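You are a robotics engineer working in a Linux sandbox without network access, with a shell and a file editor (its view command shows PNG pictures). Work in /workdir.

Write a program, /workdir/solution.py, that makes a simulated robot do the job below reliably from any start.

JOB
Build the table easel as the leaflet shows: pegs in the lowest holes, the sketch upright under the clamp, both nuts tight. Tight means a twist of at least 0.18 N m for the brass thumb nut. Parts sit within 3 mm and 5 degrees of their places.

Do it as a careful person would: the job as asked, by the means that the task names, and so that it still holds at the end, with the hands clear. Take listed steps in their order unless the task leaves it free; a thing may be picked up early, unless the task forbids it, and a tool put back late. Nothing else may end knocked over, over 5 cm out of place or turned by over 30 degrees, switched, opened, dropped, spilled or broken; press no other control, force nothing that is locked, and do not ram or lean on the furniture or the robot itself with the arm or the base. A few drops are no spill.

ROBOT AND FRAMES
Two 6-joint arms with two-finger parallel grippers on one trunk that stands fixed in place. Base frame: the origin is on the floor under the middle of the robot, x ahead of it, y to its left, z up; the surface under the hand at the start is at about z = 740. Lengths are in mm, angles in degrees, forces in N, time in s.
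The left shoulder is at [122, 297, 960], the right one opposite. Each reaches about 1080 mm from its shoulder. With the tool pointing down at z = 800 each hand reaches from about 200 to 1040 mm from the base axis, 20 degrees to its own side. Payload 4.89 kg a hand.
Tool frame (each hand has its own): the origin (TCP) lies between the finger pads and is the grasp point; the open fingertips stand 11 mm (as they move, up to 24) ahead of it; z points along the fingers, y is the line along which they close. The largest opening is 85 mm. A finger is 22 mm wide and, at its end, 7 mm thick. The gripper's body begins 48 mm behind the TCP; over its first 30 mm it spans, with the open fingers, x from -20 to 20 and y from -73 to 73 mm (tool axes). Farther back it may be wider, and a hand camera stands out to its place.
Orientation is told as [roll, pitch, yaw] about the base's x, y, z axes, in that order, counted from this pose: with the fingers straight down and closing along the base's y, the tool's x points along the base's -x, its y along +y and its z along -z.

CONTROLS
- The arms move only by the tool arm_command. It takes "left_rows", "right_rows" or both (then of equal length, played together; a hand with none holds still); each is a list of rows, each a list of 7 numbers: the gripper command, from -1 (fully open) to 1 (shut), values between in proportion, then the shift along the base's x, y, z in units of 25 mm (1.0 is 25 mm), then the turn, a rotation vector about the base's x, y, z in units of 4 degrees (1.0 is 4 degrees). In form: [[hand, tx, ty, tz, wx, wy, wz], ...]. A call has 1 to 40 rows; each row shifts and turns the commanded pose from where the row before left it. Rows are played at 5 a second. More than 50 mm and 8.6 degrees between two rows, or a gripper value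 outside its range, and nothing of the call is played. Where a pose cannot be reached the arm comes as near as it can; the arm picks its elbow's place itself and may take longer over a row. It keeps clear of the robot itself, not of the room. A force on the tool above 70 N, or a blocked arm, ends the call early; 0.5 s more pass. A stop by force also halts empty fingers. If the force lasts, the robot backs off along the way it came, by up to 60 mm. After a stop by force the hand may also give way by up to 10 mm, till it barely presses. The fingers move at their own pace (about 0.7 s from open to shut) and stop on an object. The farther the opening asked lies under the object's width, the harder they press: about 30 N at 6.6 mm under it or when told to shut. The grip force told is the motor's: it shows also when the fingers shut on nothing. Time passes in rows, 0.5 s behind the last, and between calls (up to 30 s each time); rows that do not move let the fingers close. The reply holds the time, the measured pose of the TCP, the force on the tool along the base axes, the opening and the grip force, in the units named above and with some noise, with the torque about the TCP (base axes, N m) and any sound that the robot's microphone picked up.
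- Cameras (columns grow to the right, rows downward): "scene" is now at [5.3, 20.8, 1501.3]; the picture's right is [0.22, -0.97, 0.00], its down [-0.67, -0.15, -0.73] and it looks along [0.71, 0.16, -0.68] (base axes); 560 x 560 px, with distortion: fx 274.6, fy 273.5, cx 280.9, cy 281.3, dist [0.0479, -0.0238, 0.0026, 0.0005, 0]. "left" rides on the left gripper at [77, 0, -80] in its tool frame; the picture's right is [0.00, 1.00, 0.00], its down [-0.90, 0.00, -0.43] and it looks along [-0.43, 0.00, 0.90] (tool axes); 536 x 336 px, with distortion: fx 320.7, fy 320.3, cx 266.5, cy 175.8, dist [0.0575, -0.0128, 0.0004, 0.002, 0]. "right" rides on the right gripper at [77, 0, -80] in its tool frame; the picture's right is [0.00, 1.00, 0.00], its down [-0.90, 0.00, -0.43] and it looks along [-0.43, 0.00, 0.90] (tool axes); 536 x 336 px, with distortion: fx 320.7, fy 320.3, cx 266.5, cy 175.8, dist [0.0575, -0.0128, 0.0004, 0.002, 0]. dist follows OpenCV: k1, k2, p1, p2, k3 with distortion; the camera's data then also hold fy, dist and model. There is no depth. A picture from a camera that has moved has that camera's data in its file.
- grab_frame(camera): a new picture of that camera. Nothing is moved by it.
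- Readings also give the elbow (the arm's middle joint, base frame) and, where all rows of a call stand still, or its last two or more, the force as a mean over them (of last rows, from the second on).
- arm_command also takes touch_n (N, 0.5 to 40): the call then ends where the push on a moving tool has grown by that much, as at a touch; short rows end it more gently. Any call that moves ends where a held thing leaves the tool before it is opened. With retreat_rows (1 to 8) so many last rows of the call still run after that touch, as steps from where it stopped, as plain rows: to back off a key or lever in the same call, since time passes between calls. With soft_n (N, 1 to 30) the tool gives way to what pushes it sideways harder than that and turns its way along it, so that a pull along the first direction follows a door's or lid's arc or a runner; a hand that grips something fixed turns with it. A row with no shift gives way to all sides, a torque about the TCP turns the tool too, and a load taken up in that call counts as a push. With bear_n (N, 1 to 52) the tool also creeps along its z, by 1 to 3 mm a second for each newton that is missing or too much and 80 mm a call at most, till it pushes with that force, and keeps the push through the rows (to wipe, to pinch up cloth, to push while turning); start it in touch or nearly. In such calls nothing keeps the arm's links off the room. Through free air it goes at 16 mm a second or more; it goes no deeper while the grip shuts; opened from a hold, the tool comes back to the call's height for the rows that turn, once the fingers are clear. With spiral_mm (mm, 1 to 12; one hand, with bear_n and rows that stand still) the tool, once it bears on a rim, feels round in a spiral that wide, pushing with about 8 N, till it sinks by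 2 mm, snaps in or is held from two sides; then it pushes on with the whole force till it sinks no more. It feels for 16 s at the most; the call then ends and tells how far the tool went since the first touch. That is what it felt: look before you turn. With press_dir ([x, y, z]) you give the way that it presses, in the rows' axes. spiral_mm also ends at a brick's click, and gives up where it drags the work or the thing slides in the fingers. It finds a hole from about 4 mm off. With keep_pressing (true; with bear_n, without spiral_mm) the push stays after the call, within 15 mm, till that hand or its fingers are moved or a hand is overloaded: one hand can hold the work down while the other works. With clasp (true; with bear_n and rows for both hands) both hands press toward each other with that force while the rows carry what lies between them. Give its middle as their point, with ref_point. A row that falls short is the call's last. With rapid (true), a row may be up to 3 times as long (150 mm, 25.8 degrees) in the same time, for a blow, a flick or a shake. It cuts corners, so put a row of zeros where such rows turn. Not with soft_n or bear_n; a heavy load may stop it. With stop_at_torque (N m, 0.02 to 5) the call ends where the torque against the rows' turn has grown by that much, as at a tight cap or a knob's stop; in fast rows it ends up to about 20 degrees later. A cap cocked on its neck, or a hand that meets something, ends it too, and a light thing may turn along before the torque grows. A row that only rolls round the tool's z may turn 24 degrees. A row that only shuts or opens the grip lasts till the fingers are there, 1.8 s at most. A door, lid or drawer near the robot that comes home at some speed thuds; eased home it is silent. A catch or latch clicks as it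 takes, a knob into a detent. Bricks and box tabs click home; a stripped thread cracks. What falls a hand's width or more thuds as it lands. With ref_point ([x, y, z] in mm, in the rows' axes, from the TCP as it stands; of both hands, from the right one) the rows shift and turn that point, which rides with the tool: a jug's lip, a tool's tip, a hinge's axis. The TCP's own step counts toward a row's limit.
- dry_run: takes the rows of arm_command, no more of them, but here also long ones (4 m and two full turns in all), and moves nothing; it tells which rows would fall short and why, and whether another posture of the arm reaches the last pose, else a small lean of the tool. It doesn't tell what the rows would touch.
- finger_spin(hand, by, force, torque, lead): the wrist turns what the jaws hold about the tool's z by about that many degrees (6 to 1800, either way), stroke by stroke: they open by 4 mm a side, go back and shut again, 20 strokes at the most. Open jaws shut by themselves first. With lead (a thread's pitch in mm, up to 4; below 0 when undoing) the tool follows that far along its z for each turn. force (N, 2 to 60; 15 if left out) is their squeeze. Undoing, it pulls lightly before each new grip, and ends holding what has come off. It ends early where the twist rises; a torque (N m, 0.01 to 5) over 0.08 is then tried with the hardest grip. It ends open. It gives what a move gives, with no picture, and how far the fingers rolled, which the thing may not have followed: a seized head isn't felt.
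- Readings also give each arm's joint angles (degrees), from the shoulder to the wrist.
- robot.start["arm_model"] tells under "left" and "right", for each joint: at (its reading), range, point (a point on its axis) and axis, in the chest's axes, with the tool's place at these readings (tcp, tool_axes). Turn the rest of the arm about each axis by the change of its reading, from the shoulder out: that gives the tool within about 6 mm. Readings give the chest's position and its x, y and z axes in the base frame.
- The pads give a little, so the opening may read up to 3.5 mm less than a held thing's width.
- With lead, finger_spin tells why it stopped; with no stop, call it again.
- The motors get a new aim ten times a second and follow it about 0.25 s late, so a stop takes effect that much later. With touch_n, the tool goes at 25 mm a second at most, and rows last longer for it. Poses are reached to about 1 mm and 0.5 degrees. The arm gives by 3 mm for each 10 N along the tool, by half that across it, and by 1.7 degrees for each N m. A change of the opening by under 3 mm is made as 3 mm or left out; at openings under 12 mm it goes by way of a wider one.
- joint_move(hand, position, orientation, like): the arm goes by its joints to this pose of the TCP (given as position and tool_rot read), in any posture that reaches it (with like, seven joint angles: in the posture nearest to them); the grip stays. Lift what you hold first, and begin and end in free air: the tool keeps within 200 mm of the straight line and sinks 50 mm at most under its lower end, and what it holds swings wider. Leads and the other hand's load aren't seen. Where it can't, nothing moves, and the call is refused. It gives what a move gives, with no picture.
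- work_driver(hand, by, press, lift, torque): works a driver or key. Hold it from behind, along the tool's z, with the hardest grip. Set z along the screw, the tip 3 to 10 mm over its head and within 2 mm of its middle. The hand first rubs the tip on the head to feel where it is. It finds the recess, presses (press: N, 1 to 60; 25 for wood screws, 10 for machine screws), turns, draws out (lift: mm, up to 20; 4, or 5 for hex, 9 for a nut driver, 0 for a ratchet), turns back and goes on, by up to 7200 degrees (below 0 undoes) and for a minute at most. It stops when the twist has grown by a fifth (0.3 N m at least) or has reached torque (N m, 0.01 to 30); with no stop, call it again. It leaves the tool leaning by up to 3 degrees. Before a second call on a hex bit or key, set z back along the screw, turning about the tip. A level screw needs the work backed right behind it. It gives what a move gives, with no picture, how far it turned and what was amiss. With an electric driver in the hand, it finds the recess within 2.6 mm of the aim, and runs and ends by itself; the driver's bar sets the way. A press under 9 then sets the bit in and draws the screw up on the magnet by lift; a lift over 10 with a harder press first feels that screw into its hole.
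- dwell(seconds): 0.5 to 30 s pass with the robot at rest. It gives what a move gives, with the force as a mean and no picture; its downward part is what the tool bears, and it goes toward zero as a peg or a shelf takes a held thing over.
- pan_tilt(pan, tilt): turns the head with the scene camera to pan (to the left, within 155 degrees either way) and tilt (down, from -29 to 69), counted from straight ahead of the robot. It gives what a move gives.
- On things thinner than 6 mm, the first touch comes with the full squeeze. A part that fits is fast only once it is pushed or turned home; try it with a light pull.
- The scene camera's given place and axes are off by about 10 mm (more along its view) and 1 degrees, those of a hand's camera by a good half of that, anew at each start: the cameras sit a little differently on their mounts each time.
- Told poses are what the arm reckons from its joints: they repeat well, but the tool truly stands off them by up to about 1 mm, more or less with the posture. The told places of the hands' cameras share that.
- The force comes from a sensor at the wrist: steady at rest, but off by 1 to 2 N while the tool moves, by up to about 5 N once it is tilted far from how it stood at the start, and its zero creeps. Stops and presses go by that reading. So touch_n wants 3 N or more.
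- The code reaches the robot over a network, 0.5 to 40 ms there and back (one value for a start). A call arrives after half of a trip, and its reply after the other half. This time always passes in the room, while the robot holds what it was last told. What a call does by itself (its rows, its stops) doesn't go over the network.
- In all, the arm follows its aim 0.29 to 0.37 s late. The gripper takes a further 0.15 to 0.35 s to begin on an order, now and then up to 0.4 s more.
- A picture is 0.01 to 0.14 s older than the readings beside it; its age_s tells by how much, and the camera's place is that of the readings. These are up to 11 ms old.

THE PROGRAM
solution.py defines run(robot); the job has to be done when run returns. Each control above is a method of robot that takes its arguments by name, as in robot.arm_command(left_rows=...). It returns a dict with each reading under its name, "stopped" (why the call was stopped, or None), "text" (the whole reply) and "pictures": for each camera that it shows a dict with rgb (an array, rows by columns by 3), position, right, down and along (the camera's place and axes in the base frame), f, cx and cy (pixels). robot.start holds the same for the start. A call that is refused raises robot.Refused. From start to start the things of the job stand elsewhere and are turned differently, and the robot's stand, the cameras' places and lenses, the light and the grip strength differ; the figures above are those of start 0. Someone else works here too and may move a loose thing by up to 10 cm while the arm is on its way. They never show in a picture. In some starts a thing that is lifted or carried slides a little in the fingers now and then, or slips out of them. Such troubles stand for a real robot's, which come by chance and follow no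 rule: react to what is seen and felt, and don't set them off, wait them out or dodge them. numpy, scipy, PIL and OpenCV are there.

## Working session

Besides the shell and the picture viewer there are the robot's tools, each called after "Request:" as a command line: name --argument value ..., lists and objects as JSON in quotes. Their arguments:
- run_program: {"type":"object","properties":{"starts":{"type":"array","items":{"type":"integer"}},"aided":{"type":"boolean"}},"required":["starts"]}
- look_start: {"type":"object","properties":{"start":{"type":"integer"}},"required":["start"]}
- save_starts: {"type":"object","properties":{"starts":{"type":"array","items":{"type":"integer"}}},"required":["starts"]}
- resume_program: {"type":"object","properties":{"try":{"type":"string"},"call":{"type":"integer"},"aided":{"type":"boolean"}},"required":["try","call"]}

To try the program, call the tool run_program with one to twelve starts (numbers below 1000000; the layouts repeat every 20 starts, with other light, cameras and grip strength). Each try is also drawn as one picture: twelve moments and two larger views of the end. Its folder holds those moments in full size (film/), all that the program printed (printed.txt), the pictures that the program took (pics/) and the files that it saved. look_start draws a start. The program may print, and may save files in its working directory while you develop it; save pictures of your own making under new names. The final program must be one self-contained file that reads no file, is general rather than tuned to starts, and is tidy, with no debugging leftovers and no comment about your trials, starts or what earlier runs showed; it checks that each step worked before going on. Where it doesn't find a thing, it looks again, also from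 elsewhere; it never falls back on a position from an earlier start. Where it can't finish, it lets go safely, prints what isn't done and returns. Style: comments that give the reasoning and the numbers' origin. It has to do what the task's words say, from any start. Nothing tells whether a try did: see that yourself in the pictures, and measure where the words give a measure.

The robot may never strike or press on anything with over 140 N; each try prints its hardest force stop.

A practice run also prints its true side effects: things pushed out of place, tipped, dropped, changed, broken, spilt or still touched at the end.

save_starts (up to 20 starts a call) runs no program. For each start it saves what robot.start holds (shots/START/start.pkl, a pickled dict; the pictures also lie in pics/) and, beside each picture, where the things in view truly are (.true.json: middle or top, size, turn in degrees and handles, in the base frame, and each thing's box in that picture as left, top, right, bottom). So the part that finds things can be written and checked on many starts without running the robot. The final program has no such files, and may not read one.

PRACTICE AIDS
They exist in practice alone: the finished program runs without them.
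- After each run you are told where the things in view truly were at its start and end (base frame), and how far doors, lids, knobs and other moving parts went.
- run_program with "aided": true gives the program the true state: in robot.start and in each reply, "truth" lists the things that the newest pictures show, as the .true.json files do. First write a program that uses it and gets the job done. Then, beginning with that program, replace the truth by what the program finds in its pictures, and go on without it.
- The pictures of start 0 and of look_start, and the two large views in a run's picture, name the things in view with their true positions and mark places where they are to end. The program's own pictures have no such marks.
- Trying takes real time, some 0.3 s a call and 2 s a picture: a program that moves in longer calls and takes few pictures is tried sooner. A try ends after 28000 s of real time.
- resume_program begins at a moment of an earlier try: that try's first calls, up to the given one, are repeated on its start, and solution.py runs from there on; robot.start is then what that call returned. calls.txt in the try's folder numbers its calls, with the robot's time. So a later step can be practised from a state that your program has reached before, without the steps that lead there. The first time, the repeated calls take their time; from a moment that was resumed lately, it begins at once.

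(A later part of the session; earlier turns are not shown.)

View /workdir/m0.png

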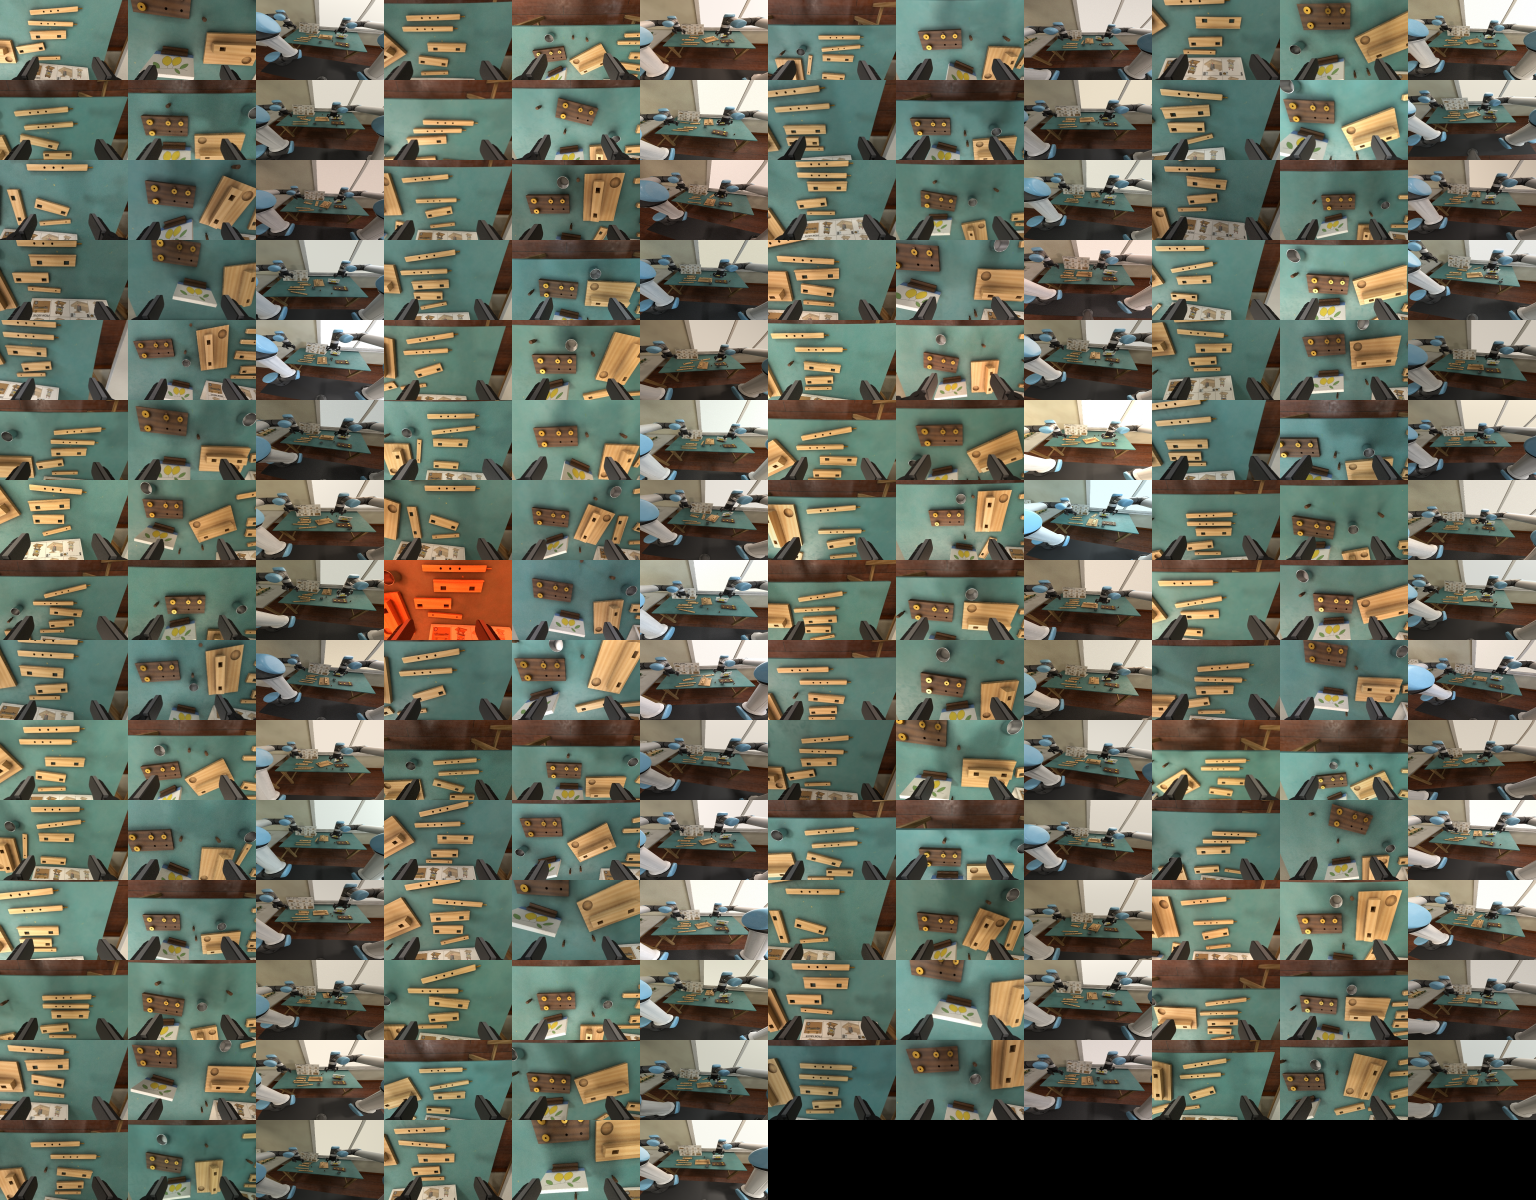

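```bash
cd /workdir/dev && python3 - <<'E'
from ed import *
between('t_hand.py','def find(run,tm):',"if __name__",'''def find(run,tm):
    c=[(abs(d['time']-tm),p) for p in sorted(glob.glob(f'/workdir/runs/{run}/v*.pkl')) for d in [pickle.load(open(p,'rb'))] if any(t[3] is not None for t in d['things']) and d['time']<tm+.2]
    return min(c)[1]
''')
E
python3 t_hand.py 53:74.9 64:735.1 64:313.2 64:383.8 49:379.9 50:293.7 56:240.9 56:571.1 57:1095.0 58:79.4 50:276.6 61:78.2 && echo drawn
```

```text
drawn
```

View /workdir/m0.png

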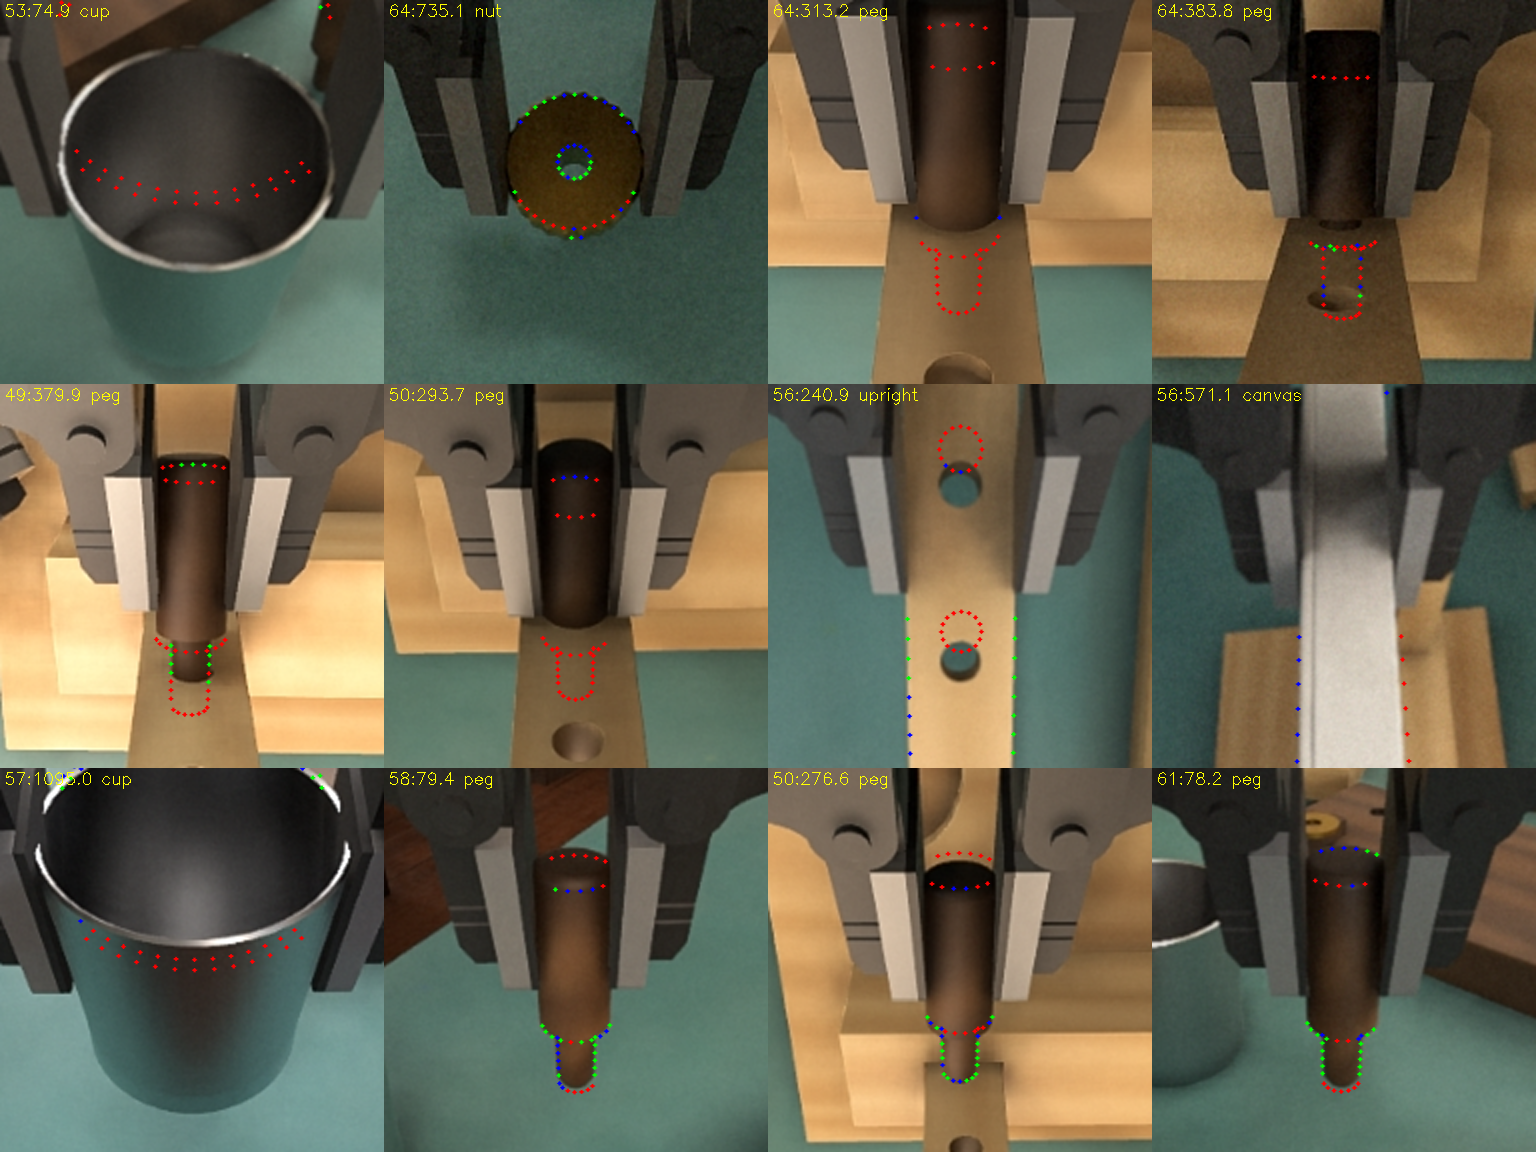

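```bash
cd /workdir/dev && python3 - <<'E'
from t_hand import *
ims=[]
for a in ['58:79.4','50:276.6','61:78.2']:
    run,tm=a.split(':'); W,arm,v=load(None,find('028_start'+run,float(tm))); t=arm.load
    for z in (3,46):
        im=zoom(v,[t],apply(t.pose,(0,0,z)),half=25,s=5)[::-1,::-1].copy(); ims.append(im)
# sight views
import glob
for run in ('58','50','61'):
    L=open(f'/workdir/runs/028_start{run}/log.txt').read().split('\n'); tm=[float(l.split()[0]) for l in L if 'sight peg' in l][0]
    p=[p for p in sorted(glob.glob(f'/workdir/runs/028_start{run}/v*.pkl')) if abs(pickle.load(open(p,'rb'))['time']-tm)<.16][0]
    W,arm,v=load(None,p); t=min((t for t in W.things if t.kind=='peg'),key=lambda t:gap(t.pose,arm.pose)[0])
    m,e=fit([v],[t],shift(*t.middle()),CLOSE_UP,W.solids([t]),(14,8,4,2.5)); t.pose=m@t.pose
    for z in (3,46):
        im=zoom(v,[t],apply(t.pose,(0,0,z)),half=25,s=5)[::-1,::-1].copy(); ims.append(im)
mont(ims,'/workdir/m0.png',6,1,flip=False,gain=1.5)
E
```

```text
(no output)
```

View /workdir/m0.png

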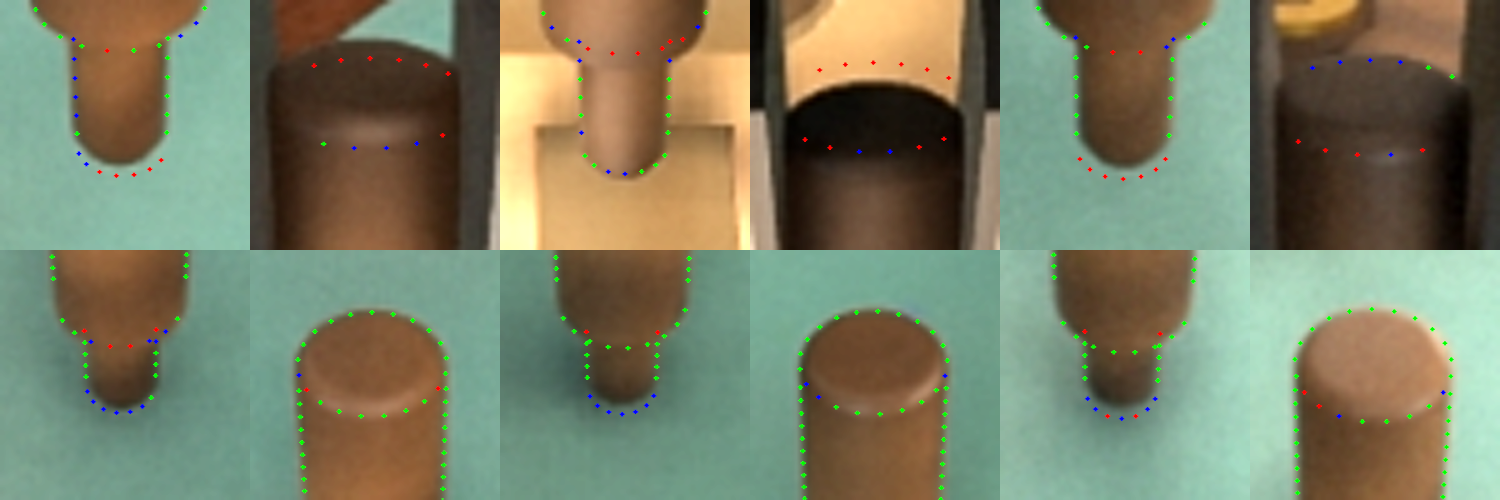

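```bash
cd /workdir/dev && cat > t_peg.py <<'E'
from t_hand import *
import itertools
H=[];S=[]
for d in sorted(glob.glob('/workdir/runs/028_start*')):
    L=open(d+'/log.txt').read().split('\n'); ts=[float(l.split()[0]) for l in L if 'sight peg' in l]
    last=None; n=0
    for p in sorted(glob.glob(d+'/v*.pkl')):
        q=pickle.load(open(p,'rb')); held=[t[0] for t in q['things'] if t[3] is not None]
        if any(abs(q['time']-t)<.16 for t in ts) and not held: S.append(load(None,p)); n=0
        elif held==['peg'] and n==0: H.append(load(None,p)); n=1
print(len(S),len(H))
for z0,z1,z2 in [(0.5,16.5,47.3),(1.5,16.5,47.3),(2.2,16.5,47.3),(3,16.5,47.3),(2.2,17,47.3),(2.2,16,47.3),(2.2,16.5,47.8),(2.2,16.5,46.8)]:
    sh=turned_shape((z0,16,7.7,7.7),(z1,z2,13.7,13.7)); a=[];b=[];dz=[];c=[]
    for W,arm,v in S:
        t=min((t for t in W.things if t.kind=='peg'),key=lambda t:gap(t.pose,arm.pose)[0]); th=Thing('peg',t.pose,sh)
        m,e=fit([v],[th],shift(*t.middle()),CLOSE_UP,W.solids([t]),(14,8,4,2.5)); a.append(e); dz.append((m@t.pose)[2,3]-t.pose[2,3])
    for W,arm,v in H:
        t=arm.load; th=Thing('peg',t.pose,sh); pv=t.pose.copy(); pv[:3,3]=apply(arm.pose,(0,0,12)); up=t.held[:3,2]
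        pads=arm.pose@shift(0,0,12)@ry(np.degrees(np.arctan2(up[0],up[2])))
        m,e=fit([v],[th],pads,(1.5,.3,.25,.1,.08,.2),W.solids([t]),(12,6,3,2.5)); b.append(e)
        m,e=fit([v],[th],pads,(3,.3,3,.2,4,.2),W.solids([t]),(12,6,3,2.5)); c.append(np.r_[untwist(inv(pads)@m@pads)[[0,2,4]],e])
    print(z0,z1,z2,'sight %.2f dz %.2f hand %.2f'%(np.mean(a),np.mean(dz),np.median(b)),'loose',np.median(c,0),np.std(c,0))
E
timeout 560 python3 t_peg.py
```

```text
27 27
0.5 16.5 47.3 sight 0.73 dz 0.03 hand 0.60 loose [-1.42  0.89 -2.58  0.74] [0.87 0.77 1.34 0.15]
1.5 16.5 47.3 sight 0.80 dz -0.02 hand 0.70 loose [-1.11  0.73 -0.77  0.76] [0.84 0.74 1.35 0.15]
2.2 16.5 47.3 sight 0.80 dz 0.03 hand 0.66 loose [-0.44  0.52  1.28  0.76] [0.86 0.76 1.06 0.15]
3 16.5 47.3 sight 0.79 dz 0.10 hand 0.59 loose [-0.16  0.36  2.5   0.76] [1.02 0.8  1.31 0.15]
2.2 17 47.3 sight 0.79 dz 0.07 hand 0.67 loose [-1.71  0.9  -0.22  0.74] [0.96 0.71 1.45 0.15]
2.2 16 47.3 sight 0.81 dz -0.00 hand 0.62 loose [0.38 0.11 1.89 0.76] [0.92 0.83 1.   0.15]
2.2 16.5 47.8 sight 0.80 dz -0.16 hand 0.69 loose [ 0.24 -0.29  1.37  0.78] [0.9  0.82 1.   0.15]
2.2 16.5 46.8 sight 0.77 dz 0.22 hand 0.60 loose [-1.21  1.2   1.49  0.75] [0.91 0.77 1.19 0.15]
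```

```bash
cd /workdir/dev && python3 - <<'E'
from ed import *
between('p3_parts.py','def peg_shape():','def cup_shape','''def peg_shape():
    """The origin is at the tip of the 16 mm pin, which tapers over its first 2 mm."""
    s = turned_shape((1.7, 16, 7.7, 7.7), (16.4, 47.7, 13.7, 13.7))
    s.solids.append((shift(0, 0, 1), np.array([1.8, 1.8, 1.0])))
    return s


''')
E
cat > t_st.py <<'E'
from offline import *
g=load('x_dev.py'); globals().update(g); g['log']=lambda *a:print(*[('%.2f'%x if isinstance(x,float) else x) for x in a]); g['extra']=lambda a:''
def state(run,n):
    W=Job(FakeRobot(0)); DEV['W']=W; restore(W,pickle.load(open(f'/workdir/runs/{run}/state_{n:02d}.pkl','rb')))
    for a in W.arms: a.pose=a.aim=a.rest
    return W
E
ls /workdir/runs/028_start{49,55,61,64}/state* | xargs -n1 basename | tr '\n' ' '; grep -v "  spot\|  seat\|arrived" /workdir/runs/028_start49/log.txt | sed 's/  */ /g' | tail -52 | grep -v "found [lcbru]" | cut -c1-150; grep "found peg" /workdir/runs/028_start61/log.txt | tail -2
```

```text
state_00.pkl state_01.pkl state_02.pkl state_03.pkl state_04.pkl state_05.pkl state_06.pkl state_105.pkl state_106.pkl state_205.pkl state_00.pkl state_01.pkl state_02.pkl state_03.pkl state_04.pkl state_05.pkl state_105.pkl state_205.pkl state_305.pkl state_00.pkl state_01.pkl state_02.pkl state_03.pkl state_04.pkl state_05.pkl state_06.pkl state_106.pkl state_206.pkl state_306.pkl state_00.pkl state_01.pkl state_02.pkl state_03.pkl state_04.pkl state_05.pkl state_06.pkl state_07.pkl state_08.pkl state_09.pkl state_10.pkl state_11.pkl state_110.pkl state_113.pkl state_114.pkl state_12.pkl state_13.pkl state_14.pkl  349.4 shut [ 0.01 -0.18 0.13 0.06 0.1 0.08] 14.00 42.00 [-1.17 -0.82 0.78]
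 357.2 guard every row is in reach
 363.5 brace 60 108 -12 42 30 180
 367.2 braced [ 1.29 -0.97 -0.5 ] [-8.27 -2.5 35.98]
 367.2 in hand [ 0.44 -0.04 0.03 -0. -0. -0. ] 0.65 loose [-2.59 1.85 13.09] 0.76
 367.2 easel [ 0.49 0.61 -0.7 -0. -0. 0.13] 0.91
 367.2 mate [ 0.1 0.07 0.3 0.26 -0.05 0. ] 0.92 top [-0.11 -0.92 0.29]
 369.6 in hand [ 0.37 -0.02 0.04 -0. -0. -0. ] 0.60 loose [-3.58 0.78 -6.11] 0.77
 369.6 SLID
 369.6 mate [-0.03 0.52 0.61 -0.05 0.17 0.01] 0.86 top [ 0.51 -0.22 0.91]
 374.2 [-0.05 -0.6 18.12 -0. -0. -0.19] [0. 0. 0.] [0. 0. 0.] 14.00
 375.0 [-0.79 -0.03 15.92 -0.05 -0.09 -0.21] [ 0.78 -0.18 0.88] [ 0.04 0.04 -0.03] 14.00
 375.8 [ 0.02 0.17 14.38 0.03 -0.14 -0.21] [1.1 1.3 4.46] [ 0.02 0.07 -0.04] 14.00
 376.6 [ 0.31 0.01 12.9 -0.05 -0.09 -0.21] [0.31 0.91 8.27] [ 0.09 0.05 -0.05] 14.00
 377.4 [ 0.12 0.27 11.74 0.14 0.25 -0.13] [ 0.78 -0.42 9.81] [ 0.15 -0.04 -0.02] 14.00
 378.2 [ 0.4 0.49 10.09 0.45 -0.02 -0.08] [ 0.45 1.63 15.16] [ 0.1 -0.03 -0.03] 14.00
 379.1 [ 0.77 0.33 9.67 0.18 0.12 -0.15] [-1.05 1.98 23.76] [ 0.05 0.01 -0.05] 14.00
 379.9 [ 1.46 0.75 6.53 0.1 -0.03 -0.04] [ 0.13 3.37 27.6 ] [-0.12 0.15 -0.05] 14.00
 379.9 in hand [ 2.87 -0.06 0.2 -0. -0. 0. ] 0.44 loose [-0.71 2.48 13.88] 0.81
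 379.9 SLID
 379.9 easel [ 0.24 0.51 -0.24 0. 0. -0.3 ] 0.68
 379.9 mate [ 0.39 -0.99 0.3 0.67 -0.54 -0. ] 0.89 top [-1.13 -3.76 1.17]
 379.9 depth 12.10
 379.9 [ 5.32 8.57 12.1 12.88 -6.99 0.51] [ 0.05 3.02 27.64] [-0.33 0.28 -0.06] 14.00
 379.9 in hand [-0.07 0.01 0.07 0. 0. -0. ] 0.70 loose [-0.09 0. 0.92] 0.67
 379.9 easel [-0.01 -0.35 -0.1 0. 0. 0.02] 0.88
 379.9 mate [-0.02 0.06 -0.15 0.08 0. 0. ] 0.91 top [-1.13 -4.02 1.02]
 379.9 depth 11.88
 379.9 [ 5.39 8.68 11.88 12.94 -7.05 0.51] [ 0.03 2.99 27.65] [-0.33 0.28 -0.06] 14.00
 379.9 in hand [-0.11 0. 0.08 0. 0. -0. ] 0.67 loose [ 0.42 -0.48 5.53] 0.68
 379.9 easel [-0.01 -0.12 -0.08 0. 0. -0.01] 0.90
 379.9 mate [-0. 0.12 -0.05 0.09 -0.01 0. ] 0.90 top [-1.16 -4.25 0.96]
 379.9 depth 11.73
 379.9 [ 5.43 8.75 11.73 13.03 -7.09 0.52] [ 0.01 2.95 27.65] [-0.33 0.28 -0.06] 14.00
 379.9 in hand [-0.16 -0.01 0.08 -0. 0. 0. ] 0.64 loose [-2.61 1.32 -8.97] 0.65
 379.9 easel [ 0.01 -0.08 -0.11 0. 0. -0.04] 0.90
 379.9 mate [-0.03 0.08 -0.04 0.05 0.01 0. ] 0.89 top [-1.15 -4.35 0.92]
 379.9 depth 11.61
 390.7 easel [-0.9 -0.69 1.47 -0. -0. 0.15] 0.90
 390.7 result [ 0.21 -0.04 1.28 0.19 0.42 -0. ] 0.70
 390.7 == checkpoint 6
 390.7 TROUBLE no hand can bring a peg to its place
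 433.6 found peg 0.69 (array([964.43, 149.16, 745.91]), -16)
 433.6 == checkpoint 106
 433.6 TROUBLE no hand can bring a peg to its place
 416.7   found peg 0.75 (array([ 630.49, -420.18,  738.15]), 0)
 472.8   found peg 0.81 (array([ 627.52, -377.87,  745.2 ]), 128)
```

```bash
cd /workdir/dev && cat > t_br.py <<'E'
from t_st import *
import time
for run,n,step in (('028_start55',5,2),('028_start49',5,2),('028_start61',6,3)):
    W=state(run,n); kind,place=STEPS[step]
    print(run,W.base.pose[:2,3],heading(W.base.pose[:3,0])+90,[(t.kind,t.middle()[:2].round()) for t in W.things if t.kind in('block','canvas','cup','peg')])
    among,hold,thing=W.best_way(kind,place)
    print('among',sorted({(h.arm.side,round(h.merit)) for h in among}),'best',hold.arm.side,hold.merit)
    for side in ('left','right'):
        hs=[h for h in among if h.arm.side==side]
        if not hs: continue
        h=max(hs,key=lambda h:h.merit); arm=W.other(h.arm); goal=W.base.pose@h.place; tool=h.grip.tool; f=FITTINGS['peg']
        h.arm.width=14
        for name,busy in (('full',[W.station(goal,tool,f),goal@shift(0,0,-15)@tool,goal@tool@shift(0,0,-RETREAT)]),('nofar',[W.station(goal,tool,f),goal@tool,goal@tool@shift(0,0,-RETREAT)]),('noret',[W.station(goal,tool,f),goal@shift(0,0,-15)@tool])):
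            obstacles=W.obstacles(arm,[W.base],busy); wb=W.obstacles(arm,(),busy); out=[]
            points=[(x,y) for x in (-108,-75,-45,-15,15,45,75,108) for y in (-55,-35,-12) if np.hypot(*RECESS[:2,3]-(x,y))>32]
            for (x,y),lean,towards,roll in itertools.product(points,(15,30,42),range(0,360,30),range(0,360,45)):
                touch=W.base.pose@shift(x,y,PLATE+lean/5)@rz(towards)@ry(lean)@rz(roll)@shift(0,0,24)@DOWN
                poses=[moved(touch,(0,0,dz)) for dz in (10,30,50)]
                r=W.room_along(arm,poses,obstacles,0,enough=0)
                if r>0 and W.room_along(arm,poses,wb,0)>=5: out.append((round(r),x,y,lean,towards,roll))
            print(side,name,len(out),sum(o[0]>=12 for o in out),sorted(out)[-3:],flush=True)
E
timeout 570 python3 t_br.py 2>&1 | sed 's/array//g'
```

```text
028_start55 [676.36 118.65] 18.926057120042827 [('canvas', ([ 792., -144.])), ('block', ([ 660., -141.])), ('cup', ([ 519., -251.])), ('peg', ([989., -20.])), ('peg', ([ 603., -283.]))]
among [('left', -3), ('left', 0), ('right', -8)] best left -2.803489824273653
left full 6 0 [(6, -108, -55, 15, 90, 315), (8, -108, -55, 15, 90, 180), (8, -108, -55, 15, 90, 225)]
left nofar 15 0 [(8, -108, -55, 15, 90, 225), (8, -108, -55, 15, 90, 270), (8, -108, -55, 15, 90, 315)]
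left noret 17 1 [(8, -108, -55, 15, 90, 180), (8, -75, -35, 15, 120, 90), (14, -108, -55, 15, 90, 225)]
right full 921 791 [(35, -45, -35, 42, 180, 270), (35, -45, -35, 42, 210, 90), (35, -45, -35, 42, 210, 270)]
right nofar 920 798 [(35, -45, -35, 42, 180, 270), (35, -45, -35, 42, 210, 90), (35, -45, -35, 42, 210, 270)]
right noret 924 794 [(35, -45, -35, 42, 180, 270), (35, -45, -35, 42, 210, 90), (35, -45, -35, 42, 210, 270)]
028_start49 [621.   120.52] 20.66740389771222 [('canvas', ([905., -28.])), ('block', ([ 659., -129.])), ('cup', ([543., -48.])), ('peg', ([535.,  13.])), ('peg', ([790., -22.]))]
among [('left', -3), ('left', 0), ('right', -8)] best left 0.0
left full 22 0 [(7, -108, -35, 15, 90, 270), (7, -75, -35, 15, 120, 270), (8, -75, -35, 15, 120, 90)]
left nofar 39 10 [(14, -108, -35, 15, 120, 45), (14, -108, -35, 15, 120, 225), (14, -108, -35, 15, 120, 315)]
left noret 28 4 [(16, -108, -12, 15, 120, 135), (16, -108, -12, 15, 120, 225), (16, -108, -12, 15, 120, 315)]
right full 929 797 [(36, -45, -35, 42, 180, 270), (36, -45, -35, 42, 210, 90), (36, -45, -35, 42, 210, 270)]
right nofar 928 805 [(36, -45, -35, 42, 180, 270), (36, -45, -35, 42, 210, 90), (36, -45, -35, 42, 210, 270)]
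right noret 932 800 [(36, -45, -35, 42, 180, 270), (36, -45, -35, 42, 210, 90), (36, -45, -35, 42, 210, 270)]
028_start61 [685.34 -45.53] 2.0390353165164896 [('canvas', ([ 934., -282.])), ('block', ([ 770., -305.])), ('cup', ([ 637., -282.])), ('peg', ([ 706., -105.])), ('peg', ([ 630., -420.]))]
among [('left', -4), ('left', -2), ('right', -5), ('right', -3)] best right -2.729997609869038
left full 288 179 [(34, 45, -55, 42, 330, 270), (34, 108, -12, 42, 300, 90), (34, 108, -12, 42, 300, 270)]
left nofar 289 183 [(34, 45, -55, 42, 330, 270), (34, 108, -12, 42, 300, 90), (34, 108, -12, 42, 300, 270)]
left noret 291 179 [(34, 45, -55, 42, 330, 270), (34, 108, -12, 42, 300, 90), (34, 108, -12, 42, 300, 270)]
right full 26 0 [(11, 45, -55, 30, 0, 135), (11, 45, -55, 30, 0, 270), (11, 45, -55, 30, 0, 315)]
right nofar 40 13 [(13, -108, -12, 42, 150, 180), (13, -108, -12, 42, 150, 225), (13, -108, -12, 42, 150, 315)]
right noret 42 6 [(15, 108, -12, 15, 0, 135), (15, 108, -12, 15, 0, 180), (15, 108, -12, 15, 0, 270)]
```

```bash
cd /workdir/dev && cat > t_br.py <<'E'
from t_st import *
W=state('028_start61',306); kind,place=STEPS[3]
t=W.loose('peg')[0]; print(t.pose, W.table, t.outline()[:,2].min())
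print([(t.kind,t.middle()[:2].round()) for t in W.things])
among=W.seatings(t,place); print(len(among))
hs=W.holds(t,t.pose); print([(h.arm.side,round(h.merit),h.grip.cost) for h in hs])
arm=W.arms[1]; ob=W.obstacles(arm,[t],[W.arms[0].rest])
for gr in grips('peg'):
    T=t.pose@gr.entry
    if T[2,2]<-.4 and abs(T[2,1])<.3: print(gr.cost,T[:3,2],T[2,1].round(2),(T[2,3]-W.table).round(1),W.room_along(arm,[T],ob,gr.width,close=True))
E
timeout 570 python3 t_br.py 2>&1 | sed 's/array//g'; grep "  spot" /workdir/runs/028_start64/log.txt | sed 's/  */ /g' | head -16; grep "found peg" /workdir/runs/028_start49/log.txt; grep "take nut" -A7 /workdir/runs/028_start64/log.txt | grep "take\|set down"
```

```text
[[  -0.     -0.78   -0.63  627.52]
 [   0.     -0.63    0.78 -377.87]
 [  -1.     -0.      0.    745.2 ]
 [   0.      0.      0.      1.  ]] 738.649910285484 738.649910647349
[('base', ([686., -46.])), ('upright', ([ 732., -104.])), ('upright', ([727.,  16.])), ('peg', ([ 707., -106.])), ('leaflet', ([1110.,  293.])), ('canvas', ([ 935., -282.])), ('holder', ([ 935., -282.])), ('block', ([ 771., -306.])), ('nut', ([ 751., -369.])), ('nut', ([ 806., -362.])), ('washer', ([ 738., -239.])), ('washer', ([ 745., -294.])), ('ledge', ([790., 324.])), ('clamp', ([879., 247.])), ('rail', ([975., 245.])), ('cup', ([ 637., -282.])), ('peg', ([ 611., -358.]))]
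48
[('right', -15, 10), ('right', -15, 6)]
3 [ 0.48 -0.6  -0.64] -0.0 17.0 -14.0
6 [ 0.29 -0.37 -0.88] -0.0 27.4 9.277488434036513
10 [ 0.48 -0.6  -0.64] 0.0 17.0 -14.0
10 [-0.  0. -1.] -0.0 25.1 4.600368779160817
 34.0 spot [680. 50.] 0 1 451.13 nut
 34.0 spot [680. 100.] 0 1 467.85 nut
 34.0 spot [700. 70.] -10 1 507.62 nut
 34.0 spot [700. 80.] 10 1 521.13 nut
 34.0 spot [680. 150.] 0 3 341.91 nut
 34.0 spot [700. 120.] -10 2 359.96 nut
 34.0 spot [700. 130.] 10 2 569.80 nut
 34.0 spot [720. 90.] -20 1 360.29 rail
 34.0 spot [720. 100.] 20 1 361.96 canvas
 34.0 spot [720. 140.] -20 2 577.58 nut
 34.0 spot [720. 150.] 20 4 390.00 peg
  34.1   found peg 0.71 (array([534.62,  13.17, 739.26]), 0)
  34.1   found peg 0.70 (array([790.08, -21.58, 739.26]), 0)
 248.5   found peg 0.83 (array([533.49,  13.89, 738.86]), 0)
 248.5   found peg 0.74 (array([789.74, -20.99, 738.86]), 0)
 320.2   found peg 0.78 (array([790.08, -21.38, 738.86]), 0)
 320.2   found peg 0.65 (array([479.27,  15.7 , 745.91]), 173)
 433.6   found peg 0.69 (array([964.43, 149.16, 745.91]), -16)
 708.0 take nut left merit -12.5 cost 10.0 opening 48
 786.1 take nut right merit 0.0 cost 0.0 opening 48
 814.5 take nut left merit -5.5 cost 0.0 opening 48
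```

```bash
cd /workdir/dev && sed -n 272,300p p9_job.py && cp -r /workdir/dev /tmp/dev_backup_028
```

```text
                    cost += 4 * max(-hold.merit - 6, 0) if hold else 50 if among and thing.kind != "washer" else 250
                    if cost >= best[0]:
                        break
                log("  spot", pose[:2, 3], round(heading(pose[:3, 0]) + 90), len(in_way), cost, thing.kind)  #DEV
                best = min(best, (cost, pose, in_way), key=lambda option: option[0])
        if best[1] is None:
            raise Trouble("there is no room for the base")
        return best[1:]

    def place_base(self):
        pose, in_way = self.base_spot()
        for thing in in_way:
            if not self.shift_to(thing, self.free_spots(thing, [Thing("base", pose).footprint(40)])):
                raise Trouble("the %s cannot be laid aside" % thing.kind)
        if pose is not self.base.pose and not self.shift_to(self.base, [pose]):
            raise Trouble("the base cannot be moved")

    def prepare(self):
        """Move what the growing easel would bar from the hands, while it can still be had."""
        for stage, among, hold, thing in self.rehearse(self.base.pose):
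            if hold is None and not stage.holds(thing, thing.pose):
                self.shift_to(thing, self.free_spots(thing, [self.base.footprint(40)]),
                              lambda spot: stage.holds(thing, spot, among))

    # -- Building -----------------------------------------------------------
    def build(self, kind, place):
        """Fetch a part and seat it. One that no grip takes straight there is first laid
        down where one does, or freed of a neighbour."""
        keep_off = [self.base.footprint(40)]
```

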